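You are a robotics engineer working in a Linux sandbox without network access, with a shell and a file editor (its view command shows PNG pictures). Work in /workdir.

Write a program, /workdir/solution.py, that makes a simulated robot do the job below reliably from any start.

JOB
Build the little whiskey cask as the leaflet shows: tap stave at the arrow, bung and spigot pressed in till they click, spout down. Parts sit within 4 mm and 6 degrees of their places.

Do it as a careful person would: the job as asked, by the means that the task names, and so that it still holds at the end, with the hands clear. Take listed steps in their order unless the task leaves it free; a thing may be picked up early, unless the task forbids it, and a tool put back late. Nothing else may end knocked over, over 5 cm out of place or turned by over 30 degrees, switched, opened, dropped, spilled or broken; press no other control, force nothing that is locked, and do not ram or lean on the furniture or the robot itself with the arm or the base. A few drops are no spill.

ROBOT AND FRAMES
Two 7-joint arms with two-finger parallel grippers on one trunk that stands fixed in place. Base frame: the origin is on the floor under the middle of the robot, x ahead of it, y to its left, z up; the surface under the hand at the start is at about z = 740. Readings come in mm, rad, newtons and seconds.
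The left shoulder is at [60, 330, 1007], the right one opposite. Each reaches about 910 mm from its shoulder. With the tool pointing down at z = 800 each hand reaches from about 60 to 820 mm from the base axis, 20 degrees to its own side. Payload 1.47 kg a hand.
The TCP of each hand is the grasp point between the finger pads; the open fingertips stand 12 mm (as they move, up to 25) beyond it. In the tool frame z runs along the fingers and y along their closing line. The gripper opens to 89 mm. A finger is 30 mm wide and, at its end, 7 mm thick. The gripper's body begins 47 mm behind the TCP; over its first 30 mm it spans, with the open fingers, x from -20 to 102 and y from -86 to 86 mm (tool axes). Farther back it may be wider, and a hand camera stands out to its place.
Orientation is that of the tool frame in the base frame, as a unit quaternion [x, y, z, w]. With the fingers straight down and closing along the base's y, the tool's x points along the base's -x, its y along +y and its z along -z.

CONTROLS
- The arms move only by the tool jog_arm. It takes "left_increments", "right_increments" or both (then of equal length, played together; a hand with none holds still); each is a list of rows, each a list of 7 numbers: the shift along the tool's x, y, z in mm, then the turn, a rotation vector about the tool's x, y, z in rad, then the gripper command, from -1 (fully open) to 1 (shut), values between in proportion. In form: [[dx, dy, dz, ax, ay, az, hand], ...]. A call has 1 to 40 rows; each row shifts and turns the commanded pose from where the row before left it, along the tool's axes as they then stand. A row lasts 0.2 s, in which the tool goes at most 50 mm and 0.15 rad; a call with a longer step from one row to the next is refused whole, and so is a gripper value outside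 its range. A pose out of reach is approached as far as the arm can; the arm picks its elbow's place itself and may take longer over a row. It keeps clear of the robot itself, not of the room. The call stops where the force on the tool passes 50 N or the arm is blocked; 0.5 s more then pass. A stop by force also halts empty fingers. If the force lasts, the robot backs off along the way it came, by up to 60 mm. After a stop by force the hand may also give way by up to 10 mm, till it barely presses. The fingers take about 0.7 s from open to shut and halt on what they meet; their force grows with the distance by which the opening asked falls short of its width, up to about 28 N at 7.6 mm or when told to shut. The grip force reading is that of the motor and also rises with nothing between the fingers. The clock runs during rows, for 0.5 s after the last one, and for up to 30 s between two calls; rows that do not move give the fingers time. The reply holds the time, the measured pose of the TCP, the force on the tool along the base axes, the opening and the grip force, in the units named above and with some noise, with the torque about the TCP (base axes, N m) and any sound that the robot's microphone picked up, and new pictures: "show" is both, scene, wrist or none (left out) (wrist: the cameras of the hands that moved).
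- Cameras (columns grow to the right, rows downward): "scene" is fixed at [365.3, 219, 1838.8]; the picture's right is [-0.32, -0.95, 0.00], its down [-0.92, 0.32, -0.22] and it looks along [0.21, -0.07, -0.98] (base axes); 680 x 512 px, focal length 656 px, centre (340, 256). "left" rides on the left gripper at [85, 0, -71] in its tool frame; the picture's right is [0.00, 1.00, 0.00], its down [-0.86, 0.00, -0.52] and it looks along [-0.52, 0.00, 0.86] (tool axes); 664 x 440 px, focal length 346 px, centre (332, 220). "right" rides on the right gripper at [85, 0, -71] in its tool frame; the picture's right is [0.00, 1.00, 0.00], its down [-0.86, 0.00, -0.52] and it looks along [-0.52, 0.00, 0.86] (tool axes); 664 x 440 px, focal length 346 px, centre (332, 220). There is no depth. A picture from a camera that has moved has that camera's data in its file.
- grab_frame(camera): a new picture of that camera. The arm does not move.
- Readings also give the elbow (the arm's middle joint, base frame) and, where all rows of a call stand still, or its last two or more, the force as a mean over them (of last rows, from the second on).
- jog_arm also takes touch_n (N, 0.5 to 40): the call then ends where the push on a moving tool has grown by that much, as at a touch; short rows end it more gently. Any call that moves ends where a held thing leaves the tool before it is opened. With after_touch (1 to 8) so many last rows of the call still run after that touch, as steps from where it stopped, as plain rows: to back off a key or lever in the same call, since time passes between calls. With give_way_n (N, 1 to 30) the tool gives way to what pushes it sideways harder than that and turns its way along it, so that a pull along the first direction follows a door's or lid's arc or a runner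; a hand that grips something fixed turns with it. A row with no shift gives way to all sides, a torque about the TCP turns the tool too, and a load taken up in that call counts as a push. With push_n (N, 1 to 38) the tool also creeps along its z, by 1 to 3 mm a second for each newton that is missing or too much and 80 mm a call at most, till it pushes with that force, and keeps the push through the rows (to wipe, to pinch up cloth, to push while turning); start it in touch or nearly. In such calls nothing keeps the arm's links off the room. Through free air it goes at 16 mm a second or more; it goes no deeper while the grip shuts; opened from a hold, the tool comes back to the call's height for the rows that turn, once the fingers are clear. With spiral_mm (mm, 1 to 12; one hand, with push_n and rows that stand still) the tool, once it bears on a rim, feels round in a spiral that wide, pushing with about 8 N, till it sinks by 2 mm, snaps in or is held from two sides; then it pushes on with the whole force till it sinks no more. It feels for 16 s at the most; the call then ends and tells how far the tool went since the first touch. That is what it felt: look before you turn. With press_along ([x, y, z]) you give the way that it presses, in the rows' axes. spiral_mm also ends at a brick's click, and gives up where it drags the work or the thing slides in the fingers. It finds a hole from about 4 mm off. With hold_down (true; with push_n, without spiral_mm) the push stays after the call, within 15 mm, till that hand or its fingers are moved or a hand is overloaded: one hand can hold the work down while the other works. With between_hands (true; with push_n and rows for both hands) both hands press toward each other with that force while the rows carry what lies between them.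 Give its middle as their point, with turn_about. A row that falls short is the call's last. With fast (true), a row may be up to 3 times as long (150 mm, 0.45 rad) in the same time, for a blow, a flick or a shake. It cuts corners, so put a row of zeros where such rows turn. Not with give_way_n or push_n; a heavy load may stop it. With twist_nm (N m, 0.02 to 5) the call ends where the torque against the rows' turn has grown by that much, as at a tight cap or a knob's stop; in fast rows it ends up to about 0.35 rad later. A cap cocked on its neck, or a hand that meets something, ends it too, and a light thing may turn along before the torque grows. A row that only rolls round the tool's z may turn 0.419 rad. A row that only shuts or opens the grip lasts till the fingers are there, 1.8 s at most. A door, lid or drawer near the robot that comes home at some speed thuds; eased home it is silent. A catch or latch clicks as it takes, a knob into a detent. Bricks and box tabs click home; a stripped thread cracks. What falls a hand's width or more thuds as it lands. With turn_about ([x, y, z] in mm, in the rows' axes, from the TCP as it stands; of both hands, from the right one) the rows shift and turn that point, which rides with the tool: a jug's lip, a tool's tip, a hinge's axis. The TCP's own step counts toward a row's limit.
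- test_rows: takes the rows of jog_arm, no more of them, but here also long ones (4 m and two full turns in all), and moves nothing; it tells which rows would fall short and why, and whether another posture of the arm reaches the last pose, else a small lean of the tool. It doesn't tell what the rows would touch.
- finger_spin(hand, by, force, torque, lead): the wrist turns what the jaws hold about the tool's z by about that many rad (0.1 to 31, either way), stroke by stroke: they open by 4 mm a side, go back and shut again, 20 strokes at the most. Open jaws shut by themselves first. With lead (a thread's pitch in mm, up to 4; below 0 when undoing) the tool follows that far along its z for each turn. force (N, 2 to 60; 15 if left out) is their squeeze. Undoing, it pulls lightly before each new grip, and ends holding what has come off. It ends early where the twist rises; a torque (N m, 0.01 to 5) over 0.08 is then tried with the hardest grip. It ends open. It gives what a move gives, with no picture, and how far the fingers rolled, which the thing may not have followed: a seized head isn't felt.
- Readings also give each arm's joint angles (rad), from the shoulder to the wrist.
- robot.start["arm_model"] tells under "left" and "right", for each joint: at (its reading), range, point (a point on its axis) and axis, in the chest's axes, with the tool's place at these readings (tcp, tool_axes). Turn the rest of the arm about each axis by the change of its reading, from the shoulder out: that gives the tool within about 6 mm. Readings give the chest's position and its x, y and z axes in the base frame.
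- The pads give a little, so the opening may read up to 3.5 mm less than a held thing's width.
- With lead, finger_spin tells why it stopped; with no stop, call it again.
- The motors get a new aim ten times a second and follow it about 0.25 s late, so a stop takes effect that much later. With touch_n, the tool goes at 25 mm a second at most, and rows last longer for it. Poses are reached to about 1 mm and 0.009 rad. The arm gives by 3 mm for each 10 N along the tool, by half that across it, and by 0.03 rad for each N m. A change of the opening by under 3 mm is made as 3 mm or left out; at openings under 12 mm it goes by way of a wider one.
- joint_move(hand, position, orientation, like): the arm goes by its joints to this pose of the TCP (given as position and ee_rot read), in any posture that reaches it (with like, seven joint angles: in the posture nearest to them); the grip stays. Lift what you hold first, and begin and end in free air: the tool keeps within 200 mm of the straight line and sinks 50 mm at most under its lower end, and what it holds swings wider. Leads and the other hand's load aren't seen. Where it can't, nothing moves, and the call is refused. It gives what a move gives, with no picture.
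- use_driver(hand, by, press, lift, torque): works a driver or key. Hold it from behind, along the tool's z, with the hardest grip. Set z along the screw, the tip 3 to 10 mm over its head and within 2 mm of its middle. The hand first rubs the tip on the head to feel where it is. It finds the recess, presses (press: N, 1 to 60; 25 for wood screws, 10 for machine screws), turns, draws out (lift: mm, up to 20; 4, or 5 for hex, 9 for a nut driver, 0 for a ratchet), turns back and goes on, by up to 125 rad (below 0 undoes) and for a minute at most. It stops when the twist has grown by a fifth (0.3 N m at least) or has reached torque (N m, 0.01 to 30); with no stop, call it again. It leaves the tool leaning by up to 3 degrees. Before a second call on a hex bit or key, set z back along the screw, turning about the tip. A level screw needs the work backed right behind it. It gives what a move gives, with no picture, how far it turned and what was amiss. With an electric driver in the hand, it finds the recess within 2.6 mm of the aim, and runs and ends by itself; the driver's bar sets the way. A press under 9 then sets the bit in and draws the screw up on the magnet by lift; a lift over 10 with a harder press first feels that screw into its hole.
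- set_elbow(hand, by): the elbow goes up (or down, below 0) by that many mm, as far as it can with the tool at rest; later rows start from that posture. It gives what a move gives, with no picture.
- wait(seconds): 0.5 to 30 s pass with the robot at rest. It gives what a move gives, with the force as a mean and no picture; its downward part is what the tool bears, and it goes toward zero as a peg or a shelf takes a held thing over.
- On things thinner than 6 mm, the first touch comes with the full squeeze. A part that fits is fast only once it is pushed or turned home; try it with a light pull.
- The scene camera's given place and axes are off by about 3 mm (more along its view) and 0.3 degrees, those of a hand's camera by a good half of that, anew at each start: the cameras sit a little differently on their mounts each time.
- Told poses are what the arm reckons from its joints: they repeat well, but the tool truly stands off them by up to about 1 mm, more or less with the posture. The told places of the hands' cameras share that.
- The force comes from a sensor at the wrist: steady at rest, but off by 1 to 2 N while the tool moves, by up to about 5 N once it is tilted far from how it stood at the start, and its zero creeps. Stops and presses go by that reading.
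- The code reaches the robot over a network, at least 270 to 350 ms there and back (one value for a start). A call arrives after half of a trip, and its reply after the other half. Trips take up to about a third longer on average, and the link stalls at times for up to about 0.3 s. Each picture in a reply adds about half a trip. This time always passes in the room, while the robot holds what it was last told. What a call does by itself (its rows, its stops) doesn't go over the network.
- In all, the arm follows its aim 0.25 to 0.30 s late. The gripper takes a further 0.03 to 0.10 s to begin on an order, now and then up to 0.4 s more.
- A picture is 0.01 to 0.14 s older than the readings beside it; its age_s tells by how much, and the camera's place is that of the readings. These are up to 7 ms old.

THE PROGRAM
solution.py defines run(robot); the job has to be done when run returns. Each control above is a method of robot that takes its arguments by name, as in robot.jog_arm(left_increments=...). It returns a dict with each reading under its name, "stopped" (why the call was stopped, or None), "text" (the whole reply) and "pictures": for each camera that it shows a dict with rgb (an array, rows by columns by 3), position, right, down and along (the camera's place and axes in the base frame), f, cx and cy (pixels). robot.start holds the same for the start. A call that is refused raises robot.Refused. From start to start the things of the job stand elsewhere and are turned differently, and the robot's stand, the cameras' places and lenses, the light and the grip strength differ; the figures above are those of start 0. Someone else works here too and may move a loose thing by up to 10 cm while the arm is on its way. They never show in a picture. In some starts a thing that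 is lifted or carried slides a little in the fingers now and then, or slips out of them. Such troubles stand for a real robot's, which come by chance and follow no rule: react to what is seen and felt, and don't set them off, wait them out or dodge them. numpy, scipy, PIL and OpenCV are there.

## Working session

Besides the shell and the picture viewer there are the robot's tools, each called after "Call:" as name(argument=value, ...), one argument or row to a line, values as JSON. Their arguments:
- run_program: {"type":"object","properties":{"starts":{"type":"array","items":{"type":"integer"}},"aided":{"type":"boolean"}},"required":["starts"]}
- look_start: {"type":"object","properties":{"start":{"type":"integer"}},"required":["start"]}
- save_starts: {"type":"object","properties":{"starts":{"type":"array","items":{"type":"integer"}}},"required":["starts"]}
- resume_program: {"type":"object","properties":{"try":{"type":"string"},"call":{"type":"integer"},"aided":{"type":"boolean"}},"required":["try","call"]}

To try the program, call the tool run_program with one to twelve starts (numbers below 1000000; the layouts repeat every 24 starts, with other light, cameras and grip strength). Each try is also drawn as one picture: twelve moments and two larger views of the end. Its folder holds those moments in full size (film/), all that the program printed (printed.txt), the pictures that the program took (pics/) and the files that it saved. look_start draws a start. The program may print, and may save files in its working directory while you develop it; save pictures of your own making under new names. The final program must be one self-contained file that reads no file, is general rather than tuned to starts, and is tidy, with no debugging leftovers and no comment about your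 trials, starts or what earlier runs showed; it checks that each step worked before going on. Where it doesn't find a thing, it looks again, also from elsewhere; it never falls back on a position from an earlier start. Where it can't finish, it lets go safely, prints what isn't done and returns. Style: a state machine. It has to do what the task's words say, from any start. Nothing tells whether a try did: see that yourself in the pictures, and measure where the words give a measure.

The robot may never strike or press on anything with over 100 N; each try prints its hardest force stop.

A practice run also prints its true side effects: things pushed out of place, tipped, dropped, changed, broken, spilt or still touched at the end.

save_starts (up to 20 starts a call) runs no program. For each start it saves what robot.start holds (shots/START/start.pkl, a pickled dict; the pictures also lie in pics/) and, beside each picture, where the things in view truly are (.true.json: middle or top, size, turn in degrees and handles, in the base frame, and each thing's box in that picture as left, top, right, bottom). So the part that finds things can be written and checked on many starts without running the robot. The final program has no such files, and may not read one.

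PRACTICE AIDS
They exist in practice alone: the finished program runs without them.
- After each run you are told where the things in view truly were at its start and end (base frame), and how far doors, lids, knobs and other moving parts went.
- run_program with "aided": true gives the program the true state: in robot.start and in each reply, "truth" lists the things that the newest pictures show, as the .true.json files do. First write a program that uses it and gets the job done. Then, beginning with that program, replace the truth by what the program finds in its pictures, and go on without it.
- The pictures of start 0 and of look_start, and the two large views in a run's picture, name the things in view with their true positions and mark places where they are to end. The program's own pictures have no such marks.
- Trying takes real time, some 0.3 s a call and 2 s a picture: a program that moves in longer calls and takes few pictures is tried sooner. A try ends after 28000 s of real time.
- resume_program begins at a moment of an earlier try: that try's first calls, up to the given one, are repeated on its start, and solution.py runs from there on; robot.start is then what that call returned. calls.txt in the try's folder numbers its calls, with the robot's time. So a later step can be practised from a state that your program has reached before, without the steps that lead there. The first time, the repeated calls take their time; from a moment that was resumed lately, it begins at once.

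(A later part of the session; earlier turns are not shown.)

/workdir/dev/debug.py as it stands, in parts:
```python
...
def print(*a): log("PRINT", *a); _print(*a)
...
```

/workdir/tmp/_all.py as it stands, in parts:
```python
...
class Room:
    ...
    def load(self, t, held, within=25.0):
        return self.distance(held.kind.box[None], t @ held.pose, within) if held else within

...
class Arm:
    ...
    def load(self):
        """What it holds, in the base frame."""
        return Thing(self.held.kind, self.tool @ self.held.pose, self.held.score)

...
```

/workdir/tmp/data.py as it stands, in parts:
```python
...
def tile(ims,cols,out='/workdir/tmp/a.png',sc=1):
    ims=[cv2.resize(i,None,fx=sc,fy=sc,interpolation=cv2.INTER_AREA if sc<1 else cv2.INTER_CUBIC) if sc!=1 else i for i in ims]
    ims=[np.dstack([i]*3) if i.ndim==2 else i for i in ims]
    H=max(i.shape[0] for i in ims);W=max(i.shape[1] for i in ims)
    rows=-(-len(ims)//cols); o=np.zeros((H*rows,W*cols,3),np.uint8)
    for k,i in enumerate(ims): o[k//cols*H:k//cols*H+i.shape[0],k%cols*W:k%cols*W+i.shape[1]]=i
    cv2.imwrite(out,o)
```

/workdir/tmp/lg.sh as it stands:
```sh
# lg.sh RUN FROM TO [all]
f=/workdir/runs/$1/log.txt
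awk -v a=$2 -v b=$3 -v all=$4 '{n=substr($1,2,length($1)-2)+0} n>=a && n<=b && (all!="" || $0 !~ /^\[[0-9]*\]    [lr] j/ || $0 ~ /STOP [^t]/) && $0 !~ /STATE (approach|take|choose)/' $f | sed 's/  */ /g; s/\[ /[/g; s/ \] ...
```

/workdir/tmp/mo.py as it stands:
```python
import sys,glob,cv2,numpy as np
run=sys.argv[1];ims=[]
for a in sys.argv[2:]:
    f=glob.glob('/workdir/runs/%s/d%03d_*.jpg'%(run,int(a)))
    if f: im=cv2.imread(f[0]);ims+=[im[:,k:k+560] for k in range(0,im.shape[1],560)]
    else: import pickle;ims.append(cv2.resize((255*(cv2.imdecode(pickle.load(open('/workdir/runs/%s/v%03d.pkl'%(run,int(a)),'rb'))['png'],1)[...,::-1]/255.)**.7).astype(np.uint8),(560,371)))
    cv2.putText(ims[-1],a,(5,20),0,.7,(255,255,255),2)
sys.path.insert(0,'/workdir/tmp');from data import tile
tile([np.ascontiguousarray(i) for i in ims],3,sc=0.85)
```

View /workdir/tmp/a.png

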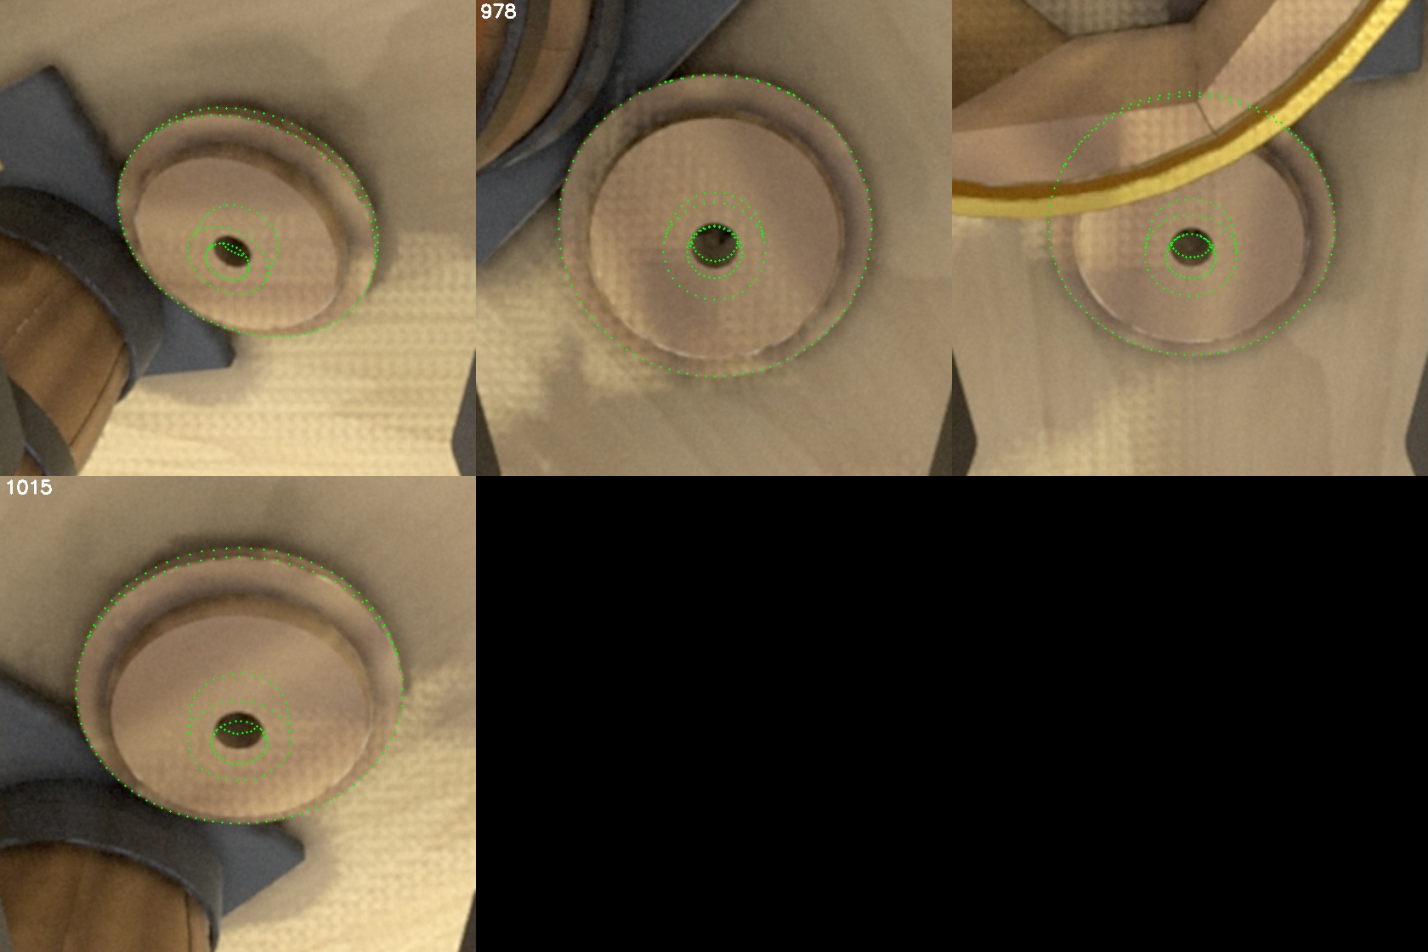

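```bash
cd /workdir; python3 -c "
import json,glob
f=sorted(glob.glob('shots/*/pics/*scene.true.json'))[2];print(f)
d=json.load(open(f))
for t in (d if isinstance(d,list) else d['things'])[:30]:
    if any(k in str(t.get('name')) for k in ('tap','spig','bung','stand','head')): print(t)
"; grep -E "CONFIRM" runs/020_start242/log.txt | sed 's/  */ /g' | cut -c1-120;  W=150 bash tmp/lg.sh 020_start243 217 222;  W=150 bash tmp/lg.sh 020_start243 244 249 | grep -E "oak|miss"; W=150 bash tmp/lg.sh 020_start243 272 277 | grep -E "oak|miss"; python3 tmp/mo.py 020_start243 220 248 276
```

```text
shots/10/pics/000_scene.true.json
{'name': 'cask stand', 'centre': [563.0, 83.0, 761.0], 'size': [140.0, 165.0, 42.0], 'yaw': -93.0, 'tilt': 0, 'foot_top_z': [740.0, 782.0], 'box': [269, 201, 371, 305]}
{'name': 'tap stave', 'centre': [566.0, 357.0, 808.0], 'size': [45.0, 125.0, 20.0], 'yaw': -90.0, 'tilt': 90, 'foot_top_z': [746.0, 871.0], 'box': [167, 167, 202, 203]}
{'name': 'cask head', 'centre': [888.0, -215.0, 754.0], 'size': [105.0, 105.0, 29.0], 'yaw': -108.0, 'tilt': 0, 'foot_top_z': [740.0, 769.0], 'box': [493, 134, 547, 183]}
{'name': 'bung', 'centre': [728.0, 18.0, 754.0], 'size': [24.0, 24.0, 29.0], 'yaw': -107.0, 'tilt': 180, 'foot_top_z': [740.0, 769.0], 'box': [377, 181, 389, 195]}
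{'name': 'brass spigot', 'centre': [723.0, 121.0, 773.0], 'size': [16.0, 47.0, 45.0], 'yaw': -91.0, 'tilt': 90, 'foot_top_z': [750.0, 797.0], 'box': [325, 156, 339, 180]}
[68] CONFIRM 0 tap stave [1.1 0.2] [-0.1 -0.3 -1. -0. -0.2 0. ]
[99] CONFIRM 1 oak stave [1.8 0.9] [ 1.1 -0.6 -1.3 -0.2 -0.4 -0.7]
[326] CONFIRM 2 oak stave [2.3 0.6] [-1.3 1.4 -1.2 -0.1 0. 0.6]
[383] CONFIRM 3 oak stave [2.4 0.5] [-0.4 0.9 -2.2 -0.4 0.2 -0.2]
[487] CONFIRM 4 oak stave [2.7 0.9] [ 0.7 2.4 -0.9 0.7 -0.2 0.5]
[593] CONFIRM 5 oak stave [2.9 1.1] [ 1.8 -2.1 -0.8 -0.1 -0.3 1. ]
[714] CONFIRM 6 oak stave [3.7 1.8] [ 3.7 -0.1 -0.5 0.3 -1.1 1.4]
[797] CONFIRM 7 oak stave [3.6 0.4] [ 2.8 2.2 -0.8 0.2 0.1 0.3]
[852] CONFIRM 8 iron hoop [1.1 0.1] [-0.2 -0.7 0.8 -0. -0.1 2.5]
[882] CONFIRM 9 copper hoop [0.3 0.4] [ 0.1 -0.3 -0.1 0.4 0.2 4.6]
[911] CONFIRM 10 brass hoop [1. 0.3] [ 0.3 -0.9 0.1 0.3 -0.1 -10.3]
[220] refit oak stave False 0.71 [375.8 177.8 748.6] tilt 90.3 [0. 0. 0. 0. 0. 0.]
[220] PRINT approach: the oak stave isn't where it was
[220] STATE recover built 4 real 423
[220] STATE survey built 4 real 423
[244] recheck oak stave True [622. 12. 826.] [-0.8 -0.1 0.2 -1.2 0.3 0.2]
[244] recheck oak stave True [658. 26. 825.] [-0.1 0.9 -0.3 -0.5 0.5 -0.4]
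[244] missing [] strays 0
[244] oak stave 0.72 [622. 438. 749.] tilt 90
[244] oak stave 0.71 [785. 400. 750.] tilt 90
[244] oak stave 0.73 [766. 319. 750.] tilt 85
[244] oak stave 0.68 [375. 177. 749.] tilt 87
[244] oak stave 0.70 [586. 27. 826.] tilt 1
[244] oak stave 0.60 [622. 12. 826.] tilt 1
[244] oak stave 0.63 [658. 26. 825.] tilt 0
[248] refit oak stave False 0.68 [375. 177.5 749.] tilt 87.1 [0. 0. 0. 0. 0. 0.]
[248] PRINT approach: the oak stave isn't where it was
[272] recheck oak stave True [586. 27. 827.] [-0.5 0.4 0.9 0. 0.3 0.3]
[272] missing ['iron hoop'] strays 0
[272] oak stave 0.72 [622. 438. 749.] tilt 90
[272] oak stave 0.71 [785. 400. 750.] tilt 90
[272] oak stave 0.73 [766. 319. 750.] tilt 85
[272] oak stave 0.53 [428. 242. 749.] tilt 89
[272] oak stave 0.70 [586. 27. 827.] tilt 0
[272] oak stave 0.60 [622. 11. 827.] tilt 1
[272] oak stave 0.63 [659. 26. 826.] tilt 0
[276] refit oak stave False 0.53 [428.4 242.3 748.6] tilt 89.4 [0. 0. 0. 0. 0. 0.]
[276] PRINT approach: the oak stave isn't where it was
```

View /workdir/tmp/a.png

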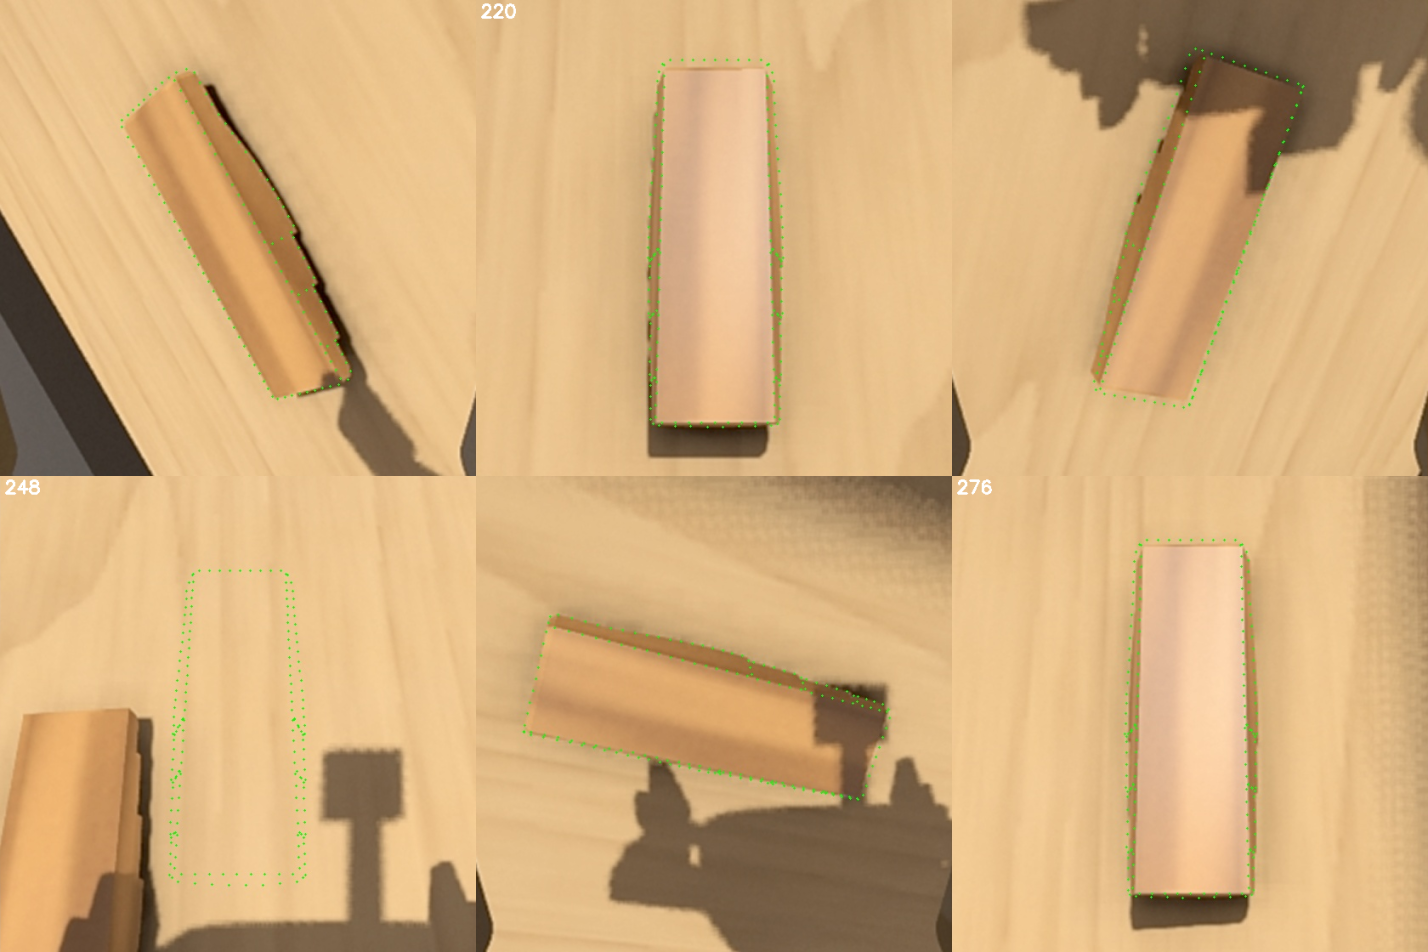

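```bash
cd /workdir; grep -il -E "thud|click|sound" runs/*/log.txt runs/*/printed.txt | head; grep -h -i -E "thud|sound" runs/*/log.txt | cut -c1-250 | head -5; grep -h "^\[822\]" runs/020_start244/log.txt; python3 - <<'E'
import pickle,glob
for f in sorted(glob.glob('runs/020_start24[1234]/state*.pkl')):
    r=pickle.load(open(f,'rb'))[2]['reading']
    ks=[k for k in r if not k.startswith(('left','right','chest')) and k not in ('t','stopped','text','arm_model')]
    if ks or 'sound' in r['text'].lower() or 'hear' in r['text'].lower(): print(f,{k:str(r[k])[:80] for k in ks})
print(r['text'][:900])
E
```

```text
runs/020_start241/log.txt
runs/020_start244/log.txt
runs/020_start241/printed.txt
runs/020_start244/printed.txt
[822]    l jog_ 1  [599.7  56.5 949.3] w 0.0 F [-0.1  0.4  1.6] t 1359.5 STOP stopped in row 1 (left hand): the force on the tool passed its limit at 50 N (the readings are from after the stop); the commanded pose is now the measured one
runs/020_start241/state0131.pkl {'stopped in row 3 (left hand)': 'the force on the tool changed by as much as was asked; the commanded pose now li'}
runs/020_start241/state0142.pkl {'stopped in row 3 (left hand)': 'the force on the tool changed by as much as was asked; the commanded pose now li'}
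runs/020_start241/state0164.pkl {'stopped in row 3 (left hand)': 'the force on the tool changed by as much as was asked; the commanded pose now li'}
runs/020_start241/state0176.pkl {'stopped in row 3 (left hand)': 'the force on the tool changed by as much as was asked; the commanded pose now li'}
runs/020_start241/state0194.pkl {'stopped in row 3 (left hand)': 'the force on the tool changed by as much as was asked; the commanded pose now li', 'stopped in row 4 (left hand)': 'the force on the tool changed by as much as was asked; the commanded pose now li'}
runs/020_start241/state0210.pkl {'stopped in row 3 (left hand)': 'the force on the tool changed by as much as was asked; the commanded pose now li', 'stopped in row 4 (left hand)': 'the force on the tool changed by as much as was asked; the commanded pose now li', 'stopped in row 6 (left hand)': 'the held thing left the tool; the commanded pose is now the measured one'}
runs/020_start241/state0211.pkl {'stopped in row 3 (left hand)': 'the force on the tool changed by as much as was asked; the commanded pose now li', 'stopped in row 4 (left hand)': 'the force on the tool changed by as much as was asked; the commanded pose now li', 'stopped in row 6 (left hand)': 'the held thing left the tool; the commanded pose is now the measured one'}
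runs/020_start241/state0235.pkl {'stopped in row 3 (left hand)': 'the force on the tool changed by as much as was asked; the commanded pose now li', 'stopped in row 4 (left hand)': 'the force on the tool changed by as much as was asked; the commanded pose now li', 'stopped in row 6 (left hand)': 'the held thing left the tool; the commanded pose is now the measured one'}
runs/020_start241/state0248.pkl {'stopped in row 3 (left hand)': 'the force on the tool changed by as much as was asked; the commanded pose now li', 'stopped in row 4 (left hand)': 'the force on the tool changed by as much as was asked; the commanded pose now li', 'stopped in row 6 (left hand)': 'the held thing left the tool; the commanded pose is now the measured one'}
runs/020_start241/state0266.pkl {'stopped in row 3 (left hand)': 'the force on the tool changed by as much as was asked; the commanded pose now li', 'stopped in row 4 (left hand)': 'the force on the tool changed by as much as was asked; the commanded pose now li', 'stopped in row 6 (left hand)': 'the held thing left the tool; the commanded pose is now the measured one'}
runs/020_start241/state0277.pkl {'stopped in row 3 (left hand)': 'the force on the tool changed by as much as was asked; the commanded pose now li', 'stopped in row 4 (left hand)': 'the force on the tool changed by as much as was asked; the commanded pose now li', 'stopped in row 6 (left hand)': 'the held thing left the tool; the commanded pose is now the measured one'}
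runs/020_start241/state0295.pkl {'stopped in row 3 (left hand)': 'the force on the tool changed by as much as was asked; the commanded pose now li', 'stopped in row 4 (left hand)': 'the force on the tool changed by as much as was asked; the commanded pose now li', 'stopped in row 6 (left hand)': 'the held thing left the tool; the commanded pose is now the measured one'}
runs/020_start241/state0306.pkl {'stopped in row 3 (left hand)': 'the force on the tool changed by as much as was asked; the commanded pose now li', 'stopped in row 4 (left hand)': 'the force on the tool changed by as much as was asked; the commanded pose now li', 'stopped in row 6 (left hand)': 'the held thing left the tool; the commanded pose is now the measured one'}
runs/020_start241/state0322.pkl {'stopped in row 3 (left hand)': 'the force on the tool changed by as much as was asked; the commanded pose now li', 'stopped in row 4 (left hand)': 'the force on the tool changed by as much as was asked; the commanded pose now li', 'stopped in row 6 (left hand)': 'the held thing left the tool; the commanded pose is now the measured one'}
runs/020_start241/state0333.pkl {'stopped in row 3 (left hand)': 'the force on the tool changed by as much as was asked; the commanded pose now li', 'stopped in row 4 (left hand)': 'the force on the tool changed by as much as was asked; the commanded pose now li', 'stopped in row 6 (left hand)': 'the held thing left the tool; the commanded pose is now the measured one'}
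runs/020_start241/state0340.pkl {'stopped in row 3 (left hand)': 'the force on the tool changed by as much as was asked; the commanded pose now li', 'stopped in row 4 (left hand)': 'the force on the tool changed by as much as was asked; the commanded pose now li', 'stopped in row 6 (left hand)': 'the held thing left the tool; the commanded pose is now the measured one', 'stopped in row 26 (left hand)': 'the force on the tool changed by as much as was asked; the commanded pose now li'}
runs/020_start241/state0341.pkl {'stopped in row 3 (left hand)': 'the force on the tool changed by as much as was asked; the commanded pose now li', 'stopped in row 4 (left hand)': 'the force on the tool changed by as much as was asked; the commanded pose now li', 'stopped in row 6 (left hand)': 'the held thing left the tool; the commanded pose is now the measured one', 'stopped in row 26 (left hand)': 'the force on the tool changed by as much as was asked; the commanded pose now li'}
runs/020_start241/state0348.pkl {'stopped in row 3 (left hand)': 'the force on the tool changed by as much as was asked; the commanded pose now li', 'stopped in row 4 (left hand)': 'the force on the tool changed by as much as was asked; the commanded pose now li', 'stopped in row 6 (left hand)': 'the held thing left the tool; the commanded pose is now the measured one', 'stopped in row 26 (left hand)': 'the force on the tool changed by as much as was asked; the commanded pose now li'}
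runs/020_start241/state0349.pkl {'stopped in row 3 (left hand)': 'the force on the tool changed by as much as was asked; the commanded pose now li', 'stopped in row 4 (left hand)': 'the force on the tool changed by as much as was asked; the commanded pose now li', 'stopped in row 6 (left hand)': 'the held thing left the tool; the commanded pose is now the measured one', 'stopped in row 26 (left hand)': 'the force on the tool changed by as much as was asked; the commanded pose now li'}
runs/020_start241/state0367.pkl {'stopped in row 3 (left hand)': 'the force on the tool changed by as much as was asked; the commanded pose now li', 'stopped in row 4 (left hand)': 'the force on the tool changed by as much as was asked; the commanded pose now li', 'stopped in row 6 (left hand)': 'the held thing left the tool; the commanded pose is now the measured one', 'stopped in row 26 (left hand)': 'the force on the tool changed by as much as was asked; the commanded pose now li'}
runs/020_start241/state0381.pkl {'stopped in row 3 (left hand)': 'the force on the tool changed by as much as was asked; the commanded pose now li', 'stopped in row 4 (left hand)': 'the force on the tool changed by as much as was asked; the commanded pose now li', 'stopped in row 6 (left hand)': 'the held thing left the tool; the commanded pose is now the measured one', 'stopped in row 26 (left hand)': 'the force on the tool changed by as much as was asked; the commanded pose now li'}
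runs/020_start241/state0397.pkl {'stopped in row 3 (left hand)': 'the force on the tool changed by as much as was asked; the commanded pose now li', 'stopped in row 4 (left hand)': 'the force on the tool changed by as much as was asked; the commanded pose now li', 'stopped in row 6 (left hand)': 'the held thing left the tool; the commanded pose is now the measured one', 'stopped in row 26 (left hand)': 'the force on the tool changed by as much as was asked; the commanded pose now li'}
runs/020_start241/state0408.pkl {'stopped in row 3 (left hand)': 'the force on the tool changed by as much as was asked; the commanded pose now li', 'stopped in row 4 (left hand)': 'the force on the tool changed by as much as was asked; the commanded pose now li', 'stopped in row 6 (left hand)': 'the held thing left the tool; the commanded pose is now the measured one', 'stopped in row 26 (left hand)': 'the force on the tool changed by as much as was asked; the commanded pose now li'}
runs/020_start241/state0424.pkl {'stopped in row 3 (left hand)': 'the force on the tool changed by as much as was asked; the commanded pose now li', 'stopped in row 4 (left hand)': 'the force on the tool changed by as much as was asked; the commanded pose now li', 'stopped in row 6 (left hand)': 'the held thing left the tool; the commanded pose is now the measured one', 'stopped in row 26 (left hand)': 'the force on the tool changed by as much as was asked; the commanded pose now li'}
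runs/020_start241/state0437.pkl {'stopped in row 3 (left hand)': 'the force on the tool changed by as much as was asked; the commanded pose now li', 'stopped in row 4 (left hand)': 'the force on the tool changed by as much as was asked; the commanded pose now li', 'stopped in row 6 (left hand)': 'the held thing left the tool; the commanded pose is now the measured one', 'stopped in row 26 (left hand)': 'the force on the tool changed by as much as was asked; the commanded pose now li'}
runs/020_start241/state0461.pkl {'stopped in row 3 (left hand)': 'the force on the tool changed by as much as was asked; the commanded pose now li', 'stopped in row 4 (left hand)': 'the force on the tool changed by as much as was asked; the commanded pose now li', 'stopped in row 6 (left hand)': 'the held thing left the tool; the commanded pose is now the measured one', 'stopped in row 26 (left hand)': 'the force on the tool changed by as much as was asked; the commanded pose now li'}
runs/020_start241/state0472.pkl {'stopped in row 3 (left hand)': 'the force on the tool changed by as much as was asked; the commanded pose now li', 'stopped in row 4 (left hand)': 'the force on the tool changed by as much as was asked; the commanded pose now li', 'stopped in row 6 (left hand)': 'the held thing left the tool; the commanded pose is now the measured one', 'stopped in row 26 (left hand)': 'the force on the tool changed by as much as was asked; the commanded pose now li'}
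runs/020_start241/state0490.pkl {'stopped in row 3 (left hand)': 'the force on the tool changed by as much as was asked; the commanded pose now li', 'stopped in row 4 (left hand)': 'the force on the tool changed by as much as was asked; the commanded pose now li', 'stopped in row 6 (left hand)': 'the held thing left the tool; the commanded pose is now the measured one', 'stopped in row 26 (left hand)': 'the force on the tool changed by as much as was asked; the commanded pose now li'}
runs/020_start241/state0502.pkl {'stopped in row 3 (left hand)': 'the force on the tool changed by as much as was asked; the commanded pose now li', 'stopped in row 4 (left hand)': 'the force on the tool changed by as much as was asked; the commanded pose now li', 'stopped in row 6 (left hand)': 'the held thing left the tool; the commanded pose is now the measured one', 'stopped in row 26 (left hand)': 'the force on the tool changed by as much as was asked; the commanded pose now li'}
runs/020_start241/state0522.pkl {'stopped in row 3 (left hand)': 'the force on the tool changed by as much as was asked; the commanded pose now li', 'stopped in row 4 (left hand)': 'the force on the tool changed by as much as was asked; the commanded pose now li', 'stopped in row 6 (left hand)': 'the held thing left the tool; the commanded pose is now the measured one', 'stopped in row 26 (left hand)': 'the force on the tool changed by as much as was asked; the commanded pose now li'}
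runs/020_start241/state0533.pkl {'stopped in row 3 (left hand)': 'the force on the tool changed by as much as was asked; the commanded pose now li', 'stopped in row 4 (left hand)': 'the force on the tool changed by as much as was asked; the commanded pose now li', 'stopped in row 6 (left hand)': 'the held thing left the tool; the commanded pose is now the measured one', 'stopped in row 26 (left hand)': 'the force on the tool changed by as much as was asked; the commanded pose now li'}
runs/020_start241/state0550.pkl {'stopped in row 3 (left hand)': 'the force on the tool changed by as much as was asked; the commanded pose now li', 'stopped in row 4 (left hand)': 'the force on the tool changed by as much as was asked; the commanded pose now li', 'stopped in row 6 (left hand)': 'the held thing left the tool; the commanded pose is now the measured one', 'stopped in row 26 (left hand)': 'the force on the tool changed by as much as was asked; the commanded pose now li'}
runs/020_start241/state0563.pkl {'stopped in row 3 (left hand)': 'the force on the tool changed by as much as was asked; the commanded pose now li', 'stopped in row 4 (left hand)': 'the force on the tool changed by as much as was asked; the commanded pose now li', 'stopped in row 6 (left hand)': 'the held thing left the tool; the commanded pose is now the measured one', 'stopped in row 26 (left hand)': 'the force on the tool changed by as much as was asked; the commanded pose now li'}
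runs/020_start241/state0582.pkl {'stopped in row 3 (left hand)': 'the force on the tool changed by as much as was asked; the commanded pose now li', 'stopped in row 4 (left hand)': 'the force on the tool changed by as much as was asked; the commanded pose now li', 'stopped in row 6 (left hand)': 'the held thing left the tool; the commanded pose is now the measured one', 'stopped in row 26 (left hand)': 'the force on the tool changed by as much as was asked; the commanded pose now li'}
runs/020_start241/state0597.pkl {'stopped in row 3 (left hand)': 'the force on the tool changed by as much as was asked; the commanded pose now li', 'stopped in row 4 (left hand)': 'the force on the tool changed by as much as was asked; the commanded pose now li', 'stopped in row 6 (left hand)': 'the held thing left the tool; the commanded pose is now the measured one', 'stopped in row 26 (left hand)': 'the force on the tool changed by as much as was asked; the commanded pose now li'}
runs/020_start241/state0617.pkl {'stopped in row 3 (left hand)': 'the force on the tool changed by as much as was asked; the commanded pose now li', 'stopped in row 4 (left hand)': 'the force on the tool changed by as much as was asked; the commanded pose now li', 'stopped in row 6 (left hand)': 'the held thing left the tool; the commanded pose is now the measured one', 'stopped in row 26 (left hand)': 'the force on the tool changed by as much as was asked; the commanded pose now li'}
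< truncated lines 42-153 >
...t touch': '[0.0, -1.2, -14.4]', 'stopped in row 4 (left hand)': 'the force on the tool changed by as much as was asked; the commanded pose now li'}
runs/020_start244/state0461.pkl {'stopped in row 6 (left hand)': 'the force on the tool changed by as much as was asked; the commanded pose now li', 'the left tool went since the first touch': '[0.0, -1.2, -14.4]', 'stopped in row 4 (left hand)': 'the force on the tool changed by as much as was asked; the commanded pose now li'}
runs/020_start244/state0480.pkl {'stopped in row 6 (left hand)': 'the force on the tool changed by as much as was asked; the commanded pose now li', 'the left tool went since the first touch': '[0.0, -1.2, -14.4]', 'stopped in row 4 (left hand)': 'the force on the tool changed by as much as was asked; the commanded pose now li'}
runs/020_start244/state0491.pkl {'stopped in row 6 (left hand)': 'the force on the tool changed by as much as was asked; the commanded pose now li', 'the left tool went since the first touch': '[0.0, -1.2, -14.4]', 'stopped in row 4 (left hand)': 'the force on the tool changed by as much as was asked; the commanded pose now li'}
runs/020_start244/state0492.pkl {'stopped in row 6 (left hand)': 'the force on the tool changed by as much as was asked; the commanded pose now li', 'the left tool went since the first touch': '[0.0, -1.2, -14.4]', 'stopped in row 4 (left hand)': 'the force on the tool changed by as much as was asked; the commanded pose now li'}
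runs/020_start244/state0517.pkl {'stopped in row 6 (left hand)': 'the force on the tool changed by as much as was asked; the commanded pose now li', 'the left tool went since the first touch': '[0.0, -1.2, -14.4]', 'stopped in row 4 (left hand)': 'the force on the tool changed by as much as was asked; the commanded pose now li'}
runs/020_start244/state0540.pkl {'stopped in row 6 (left hand)': 'the force on the tool changed by as much as was asked; the commanded pose now li', 'the left tool went since the first touch': '[0.0, -1.2, -14.4]', 'stopped in row 4 (left hand)': 'the force on the tool changed by as much as was asked; the commanded pose now li'}
runs/020_start244/state0555.pkl {'stopped in row 6 (left hand)': 'the force on the tool changed by as much as was asked; the commanded pose now li', 'the left tool went since the first touch': '[0.0, -1.2, -14.4]', 'stopped in row 4 (left hand)': 'the force on the tool changed by as much as was asked; the commanded pose now li'}
runs/020_start244/state0572.pkl {'stopped in row 6 (left hand)': 'the force on the tool changed by as much as was asked; the commanded pose now li', 'the left tool went since the first touch': '[0.0, -1.2, -14.4]', 'stopped in row 4 (left hand)': 'the force on the tool changed by as much as was asked; the commanded pose now li'}
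runs/020_start244/state0583.pkl {'stopped in row 6 (left hand)': 'the force on the tool changed by as much as was asked; the commanded pose now li', 'the left tool went since the first touch': '[0.0, -1.2, -14.4]', 'stopped in row 4 (left hand)': 'the force on the tool changed by as much as was asked; the commanded pose now li'}
runs/020_start244/state0601.pkl {'stopped in row 6 (left hand)': 'the force on the tool changed by as much as was asked; the commanded pose now li', 'the left tool went since the first touch': '[0.0, -1.2, -14.4]', 'stopped in row 4 (left hand)': 'the force on the tool changed by as much as was asked; the commanded pose now li'}
runs/020_start244/state0617.pkl {'stopped in row 6 (left hand)': 'the force on the tool changed by as much as was asked; the commanded pose now li', 'the left tool went since the first touch': '[0.0, -1.2, -14.4]', 'stopped in row 4 (left hand)': 'the force on the tool changed by as much as was asked; the commanded pose now li'}
runs/020_start244/state0638.pkl {'stopped in row 6 (left hand)': 'the force on the tool changed by as much as was asked; the commanded pose now li', 'the left tool went since the first touch': '[0.0, -1.2, -14.4]', 'stopped in row 4 (left hand)': 'the force on the tool changed by as much as was asked; the commanded pose now li'}
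runs/020_start244/state0650.pkl {'stopped in row 6 (left hand)': 'the force on the tool changed by as much as was asked; the commanded pose now li', 'the left tool went since the first touch': '[0.0, -1.2, -14.4]', 'stopped in row 4 (left hand)': 'the force on the tool changed by as much as was asked; the commanded pose now li'}
runs/020_start244/state0667.pkl {'stopped in row 6 (left hand)': 'the force on the tool changed by as much as was asked; the commanded pose now li', 'the left tool went since the first touch': '[0.0, -1.2, -14.4]', 'stopped in row 4 (left hand)': 'the force on the tool changed by as much as was asked; the commanded pose now li'}
runs/020_start244/state0679.pkl {'stopped in row 6 (left hand)': 'the force on the tool changed by as much as was asked; the commanded pose now li', 'the left tool went since the first touch': '[0.0, -1.2, -14.4]', 'stopped in row 4 (left hand)': 'the force on the tool changed by as much as was asked; the commanded pose now li'}
runs/020_start244/state0700.pkl {'stopped in row 6 (left hand)': 'the force on the tool changed by as much as was asked; the commanded pose now li', 'the left tool went since the first touch': '[0.0, -1.2, -14.4]', 'stopped in row 4 (left hand)': 'the force on the tool changed by as much as was asked; the commanded pose now li'}
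runs/020_start244/state0714.pkl {'stopped in row 6 (left hand)': 'the force on the tool changed by as much as was asked; the commanded pose now li', 'the left tool went since the first touch': '[0.0, -1.2, -14.4]', 'stopped in row 4 (left hand)': 'the force on the tool changed by as much as was asked; the commanded pose now li'}
runs/020_start244/state0728.pkl {'stopped in row 6 (left hand)': 'the force on the tool changed by as much as was asked; the commanded pose now li', 'the left tool went since the first touch': '[0.0, -1.2, -14.4]', 'stopped in row 4 (left hand)': 'the force on the tool changed by as much as was asked; the commanded pose now li'}
runs/020_start244/state0740.pkl {'stopped in row 6 (left hand)': 'the force on the tool changed by as much as was asked; the commanded pose now li', 'the left tool went since the first touch': '[0.0, -1.2, -14.4]', 'stopped in row 4 (left hand)': 'the force on the tool changed by as much as was asked; the commanded pose now li'}
runs/020_start244/state0744.pkl {'stopped in row 6 (left hand)': 'the force on the tool changed by as much as was asked; the commanded pose now li', 'the left tool went since the first touch': '[0.0, -1.2, -14.4]', 'stopped in row 4 (left hand)': 'the force on the tool changed by as much as was asked; the commanded pose now li', 'heard': 'thud', 'stopped (right hand)': 'the held thing left the tool; the commanded pose is now the measured one'}
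runs/020_start244/state0768.pkl {'stopped in row 6 (left hand)': 'the force on the tool changed by as much as was asked; the commanded pose now li', 'the left tool went since the first touch': '[0.0, -1.2, -14.4]', 'stopped in row 4 (left hand)': 'the force on the tool changed by as much as was asked; the commanded pose now li', 'heard': 'thud', 'stopped (right hand)': 'the held thing left the tool; the commanded pose is now the measured one'}
runs/020_start244/state0779.pkl {'stopped in row 6 (left hand)': 'the force on the tool changed by as much as was asked; the commanded pose now li', 'the left tool went since the first touch': '[0.0, -1.2, -14.4]', 'stopped in row 4 (left hand)': 'the force on the tool changed by as much as was asked; the commanded pose now li', 'heard': 'thud', 'stopped (right hand)': 'the held thing left the tool; the commanded pose is now the measured one'}
runs/020_start244/state0799.pkl {'stopped in row 6 (left hand)': 'the force on the tool changed by as much as was asked; the commanded pose now li', 'the left tool went since the first touch': '[-1.3, -3.4, -4.6]', 'stopped in row 4 (left hand)': 'the force on the tool changed by as much as was asked; the commanded pose now li', 'heard': 'thud', 'stopped (right hand)': 'the held thing left the tool; the commanded pose is now the measured one', 'stopped in row 8 (left hand)': 'the force on the tool changed by as much as was asked; the commanded pose now li'}
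runs/020_start244/state0824.pkl {'stopped in row 6 (left hand)': 'the force on the tool changed by as much as was asked; the commanded pose now li', 'the left tool went since the first touch': '[-1.3, -3.4, -4.6]', 'stopped in row 4 (left hand)': 'the force on the tool changed by as much as was asked; the commanded pose now li', 'heard': 'snap', 'stopped (right hand)': 'the held thing left the tool; the commanded pose is now the measured one', 'stopped in row 8 (left hand)': 'the force on the tool changed by as much as was asked; the commanded pose now li', 'stops so far': '1, the hardest at 50 N', 'stopped in row 1 (left hand)': 'the force on the tool passed its limit at 50 N (the readings are from after the '}
runs/020_start244/state0849.pkl {'stopped in row 6 (left hand)': 'the force on the tool changed by as much as was asked; the commanded pose now li', 'the left tool went since the first touch': '[-1.3, -3.4, -4.6]', 'stopped in row 4 (left hand)': 'the force on the tool changed by as much as was asked; the commanded pose now li', 'heard': 'snap', 'stopped (right hand)': 'the held thing left the tool; the commanded pose is now the measured one', 'stopped in row 8 (left hand)': 'the force on the tool changed by as much as was asked; the commanded pose now li', 'stops so far': '1, the hardest at 50 N', 'stopped in row 1 (left hand)': 'the force on the tool passed its limit at 50 N (the readings are from after the '}
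runs/020_start244/state0875.pkl {'stopped in row 6 (left hand)': 'the force on the tool changed by as much as was asked; the commanded pose now li', 'the left tool went since the first touch': '[-1.3, -3.4, -4.6]', 'stopped in row 4 (left hand)': 'the force on the tool changed by as much as was asked; the commanded pose now li', 'heard': 'snap', 'stopped (right hand)': 'the held thing left the tool; the commanded pose is now the measured one', 'stopped in row 8 (left hand)': 'the force on the tool changed by as much as was asked; the commanded pose now li', 'stops so far': '1, the hardest at 50 N', 'stopped in row 1 (left hand)': 'the force on the tool passed its limit at 50 N (the readings are from after the ', 'stopped in row 10 (left hand)': 'the force on the tool changed by as much as was asked; the commanded pose now li'}
runs/020_start244/state0900.pkl {'stopped in row 6 (left hand)': 'the force on the tool changed by as much as was asked; the commanded pose now li', 'the left tool went since the first touch': '[-1.3, -3.4, -4.6]', 'stopped in row 4 (left hand)': 'the force on the tool changed by as much as was asked; the commanded pose now li', 'heard': 'snap', 'stopped (right hand)': 'the held thing left the tool; the commanded pose is now the measured one', 'stopped in row 8 (left hand)': 'the force on the tool changed by as much as was asked; the commanded pose now li', 'stops so far': '1, the hardest at 50 N', 'stopped in row 1 (left hand)': 'the force on the tool passed its limit at 50 N (the readings are from after the ', 'stopped in row 10 (left hand)': 'the force on the tool changed by as much as was asked; the commanded pose now li'}
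runs/020_start244/state0924.pkl {'stopped in row 6 (left hand)': 'the force on the tool changed by as much as was asked; the commanded pose now li', 'the left tool went since the first touch': '[-1.3, -3.4, -4.6]', 'stopped in row 4 (left hand)': 'the force on the tool changed by as much as was asked; the commanded pose now li', 'heard': 'snap', 'stopped (right hand)': 'the held thing left the tool; the commanded pose is now the measured one', 'stopped in row 8 (left hand)': 'the force on the tool changed by as much as was asked; the commanded pose now li', 'stops so far': '1, the hardest at 50 N', 'stopped in row 1 (left hand)': 'the force on the tool passed its limit at 50 N (the readings are from after the ', 'stopped in row 10 (left hand)': 'the force on the tool changed by as much as was asked; the commanded pose now li'}
runs/020_start244/state0949.pkl {'stopped in row 6 (left hand)': 'the force on the tool changed by as much as was asked; the commanded pose now li', 'the left tool went since the first touch': '[-1.3, -3.4, -4.6]', 'stopped in row 4 (left hand)': 'the force on the tool changed by as much as was asked; the commanded pose now li', 'heard': 'snap', 'stopped (right hand)': 'the held thing left the tool; the commanded pose is now the measured one', 'stopped in row 8 (left hand)': 'the force on the tool changed by as much as was asked; the commanded pose now li', 'stops so far': '1, the hardest at 50 N', 'stopped in row 1 (left hand)': 'the force on the tool passed its limit at 50 N (the readings are from after the ', 'stopped in row 10 (left hand)': 'the force on the tool changed by as much as was asked; the commanded pose now li'}
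runs/020_start244/state0973.pkl {'stopped in row 6 (left hand)': 'the force on the tool changed by as much as was asked; the commanded pose now li', 'the left tool went since the first touch': '[-1.3, -3.4, -4.6]', 'stopped in row 4 (left hand)': 'the force on the tool changed by as much as was asked; the commanded pose now li', 'heard': 'snap', 'stopped (right hand)': 'the held thing left the tool; the commanded pose is now the measured one', 'stopped in row 8 (left hand)': 'the force on the tool changed by as much as was asked; the commanded pose now li', 'stops so far': '1, the hardest at 50 N', 'stopped in row 1 (left hand)': 'the force on the tool passed its limit at 50 N (the readings are from after the ', 'stopped in row 10 (left hand)': 'the force on the tool changed by as much as was asked; the commanded pose now li'}
t: 1572.7
left_position: [596.2, 58.3, 963.7]
left_ee_rot: [1.0, 0.0, -0.009, -0.003]
left_force: [0.3, 0.1, 0.3]
left_torque: [0.01, 0.02, 0.02]
left_width: 0.0
left_grasp_force: 22.6
left_joint angles: [0.49, 0.473, -0.03, 1.414, 0.017, 1.274, 0.459]
left_elbow: [220.0, 247.0, 1244.0]
right_position: [420.3, -430.5, 1030.1]
right_ee_rot: [0.99, 0.0, 0.144, -0.001]
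right_force: [0.4, -0.2, -0.2]
right_torque: [0.02, 0.03, 0.02]
right_width: 88.8
right_grasp_force: 0.0
right_joint angles: [-0.18, -0.583, -0.117, 2.471, 0.023, 0.97, -0.298]
right_elbow: [-57.1, -315.0, 1279.9]
left joints allow a turn about the tool's z of: [3.665, -2.793]
chest position: [-0.1, -0.1, 1006.8]
chest axes: [[1.0, 0.0, 0.0], [0.0, 1.0, 0.0], [0.0, 0.0, 1.0]]
stops so far: 1, the hardest at 50 N
```

```bash
cd /workdir; W=120 bash tmp/lg.sh 020_start241 333 362 all | grep -v STATE; python3 tmp/mo.py 020_start241 336 339 347; W=130 bash tmp/lg.sh 020_start244 23 62 | grep -E "stave|miss" | head -40
```

```text
[333] l jog_ 6 [418.2 256.5 938.6] w 8.9 F [0.4 0.1 -1.] t 594.5
[335] l join 0 [651.2 60.8 1035.6] w 8.9 F [0.5 0.2 -0.9] t 597.6
[337] load 0.53 [0.2 0.1 2.9 -1.5 2.6 -1.6]
[338] l jog_ 1 [650.3 59.2 1037.3] w 8.9 F [1. 0.4 -1.2] t 600.0
[339] l jog_ 1 [649.6 58.5 1038.1] w 8.9 F [0.7 0.4 -1.] t 601.1
[340] l jog_ 26 T [658.7 59.8 924.7] w 8.9 F [0.5 0.4 0.3] t 607.1 STOP stopped in row 26 (left hand): the force on the 
[340] feel left 12.9
[340] PRINT set_stave: the stave met something on its way down
[341] l jog_ 11 [652.5 58.2 1036.4] w 8.9 F [0.5 0.3 -0.9] t 610.3
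[343] l jog_ 1 [649.7 58.2 1037.3] w 8.9 F [0.5 0.4 -0.7] t 611.9
[345] load 0.58 [0. 0.7 8.4 -0.2 -1.8 -0.5]
[346] l jog_ 1 [648.6 60.1 1046.] w 8.9 F [0.7 0.2 -1.] t 614.5
[347] l jog_ 1 [648.8 60.3 1046.2] w 8.9 F [0.4 0.4 -0.9] t 615.5
[348] l jog_ 26 T [659.8 59.3 924.] w 8.9 F [0.2 0.7 0.4] t 621.9 STOP stopped in row 26 (left hand): the force on the t
[348] feel left 3.8
[348] PRINT set_stave: the stave met something on its way down
[349] l jog_ 12 [649.7 56.7 1037.] w 8.9 F [0.6 0.3 -1.5] t 625.2
[351] l jog_ 1 [649. 60.7 1046.] w 8.9 F [0.5 0.6 -1.] t 627.1
[353] load 0.68 [-1.1 -0.3 6.1 0. -0.9 1.5]
[354] l jog_ 1 [646.7 60.3 1052.1] w 8.9 F [0.1 0.4 -0.9] t 629.3
[355] l jog_ 1 [647.8 60.6 1051.9] w 8.9 F [0.6 0.7 -0.9] t 630.3
[356] l jog_ 26 T [659.7 60. 925.5] w 8.9 F [0.9 0.3 -0.8] t 636.4
[356] feel left -0.7
[358] load 0.67 [-0.8 -0.1 0.9 0.1 -0.1 -0.6]
[358] sighted True [0.3 -0. 0. -0. -0. 0.3]
[359] l jog_ 1 [657.7 59.5 924.9] w 8.9 F [0.6 0.3 -0.9] t 638.6
[360] l jog_ 1 [657.5 59.6 925.5] w 8.9 F [0.5 0.6 -0.6] t 639.6
[361] l jog_ 1 [657.5 59.6 925.5] w 8.9 F [0.5 0.6 -0.7] t 640.6
[362] l jog_ 3 T [652.4 60.5 925.6] w 8.9 F [0.3 0.3 -1.] t 642.1
[362] feel left -0.8
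[24] missing [] strays 0
[24] oak stave 0.69 [778. 244. 805.] tilt 0
[24] oak stave 0.66 [422. 367. 811.] tilt 0
[24] oak stave 0.68 [507. 516. 749.] tilt 90
[24] oak stave 0.59 [402. 188. 756.] tilt 90
[24] oak stave 0.66 [612. 251. 757.] tilt 90
[24] oak stave 0.68 [563. 527. 750.] tilt 91
[24] oak stave 0.58 [396. 263. 751.] tilt 83
[24] oak stave 0.57 [609. -392. 758.] tilt 98
[38] refit oak stave True 0.69 [778.2 244.3 802.5] tilt 0.1 [0.3 0.3 -2.2 0. 0. -0.]
[38] refit oak stave True 0.68 [422.7 368.1 809.7] tilt 0.1 [0.7 0.7 -1.6 0.3 -0. 0.2]
[38] refit oak stave True 0.69 [507.6 516. 748.7] tilt 90.1 [0.2 0.4 -0. -0.2 0.1 -0.]
[38] refit oak stave True 0.65 [402.6 188.7 755.9] tilt 90.3 [0.8 0.8 0.2 0.1 -0.3 0.2]
[38] refit oak stave True 0.70 [612.7 251.7 755.2] tilt 90.4 [0.5 0.5 -1.8 0.2 0.2 -0.]
[38] refit oak stave True 0.69 [563.3 527.6 749.6] tilt 90.4 [0.3 0.2 -0.2 0.3 -0.1 0.1]
[38] refit oak stave True 0.59 [397.4 263. 750.3] tilt 83.5 [0.9 0.3 -0.3 -0.1 -0.6 -0.1]
[38] refit oak stave True 0.54 [608.4 -392. 758.8] tilt 94.3 [-0.7 -0.4 0.6 -3.5 -3.2 1.4]
[38] PRINT choose: no tap stave can be taken
[61] recheck oak stave False [608. -391. 759.] [-0.4 1.1 0. -0.2 -0.3 -0.2]
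[61] missing [] strays 0
[61] oak stave 0.69 [778. 244. 803.] tilt 0
[61] tap stave 0.68 [421. 368. 810.] tilt 0
[61] oak stave 0.69 [508. 516. 749.] tilt 90
[61] oak stave 0.65 [403. 188. 756.] tilt 90
[61] oak stave 0.70 [613. 252. 755.] tilt 90
[61] oak stave 0.69 [563. 528. 749.] tilt 90
[61] oak stave 0.59 [398. 263. 750.] tilt 84
[61] oak stave 0.61 [491. 311. 755.] tilt 89Traceback (most recent call last):
  File "/workdir/tmp/mo.py", line 6, in <module>
    else: import pickle;ims.append(cv2.resize((255*(cv2.imdecode(pickle.load(open('/workdir/runs/%s/v%03d.pkl'%(run,int(a)),'rb'))['png'],1)[...,::-1]/255.)**.7).astype(np.uint8),(560,371)))
                                                                             ~~~~^^^^^^^^^^^^^^^^^^^^^^^^^^^^^^^^^^^^^^^^^^^^^^^^
FileNotFoundError: [Errno 2] No such file or directory: '/workdir/runs/020_start241/v339.pkl'
```

```bash
cd /workdir; ls runs/020_start244/v0[0-2]* | head -12 | tr '\n' ' '; cd tmp; cat data.py | head -40; python3 - <<'E'
import cv2,glob,numpy as np
from data import tile
ims=[]
for l in (4,9,2,15):
    im=cv2.imread(glob.glob('/workdir/shots/%d/pics/000_scene.png'%l)[0]); ims.append(np.ascontiguousarray(im[40:400,20:680]))
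tile(ims,2,sc=1.0)
E
```

```text
runs/020_start244/v003.pkl runs/020_start244/v005.pkl runs/020_start244/v007.pkl runs/020_start244/v009.pkl runs/020_start244/v011.pkl runs/020_start244/v014.pkl runs/020_start244/v016.pkl runs/020_start244/v018.pkl runs/020_start244/v020.pkl runs/020_start244/v022.pkl runs/020_start244/v024.pkl runs/020_start244/v027.pkl import glob,pickle,numpy as np,cv2
def folder(lay):
    for s in range(100,124):
        if s%24==lay: return glob.glob('/workdir/runs/00[89]_start%d'%s)[0]
def shot(lay,n): return pickle.load(open(folder(lay)+'/%s.pkl'%n,'rb'))
def pic(lay,n): return list(shot(lay,n)['pictures'].values())[0]
def truth(lay):
    T=[]
    for n in ['l0','l1','l2','l3','l4','l5','l6','stand0','small0','small1','r0','r1','r2','s']:
        r=shot(lay,n)
        for t in r.get('truth',[]):
            if not any(u['name']==t['name'] and np.linalg.norm(np.subtract(u['centre'],t['centre']))<10 for u in T): T.append(t)
    return T
def tile(ims,cols,out='/workdir/tmp/a.png',sc=1):
    ims=[cv2.resize(i,None,fx=sc,fy=sc,interpolation=cv2.INTER_AREA if sc<1 else cv2.INTER_CUBIC) if sc!=1 else i for i in ims]
    ims=[np.dstack([i]*3) if i.ndim==2 else i for i in ims]
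    H=max(i.shape[0] for i in ims);W=max(i.shape[1] for i in ims)
    rows=-(-len(ims)//cols); o=np.zeros((H*rows,W*cols,3),np.uint8)
    for k,i in enumerate(ims): o[k//cols*H:k//cols*H+i.shape[0],k%cols*W:k%cols*W+i.shape[1]]=i
    cv2.imwrite(out,o)
```

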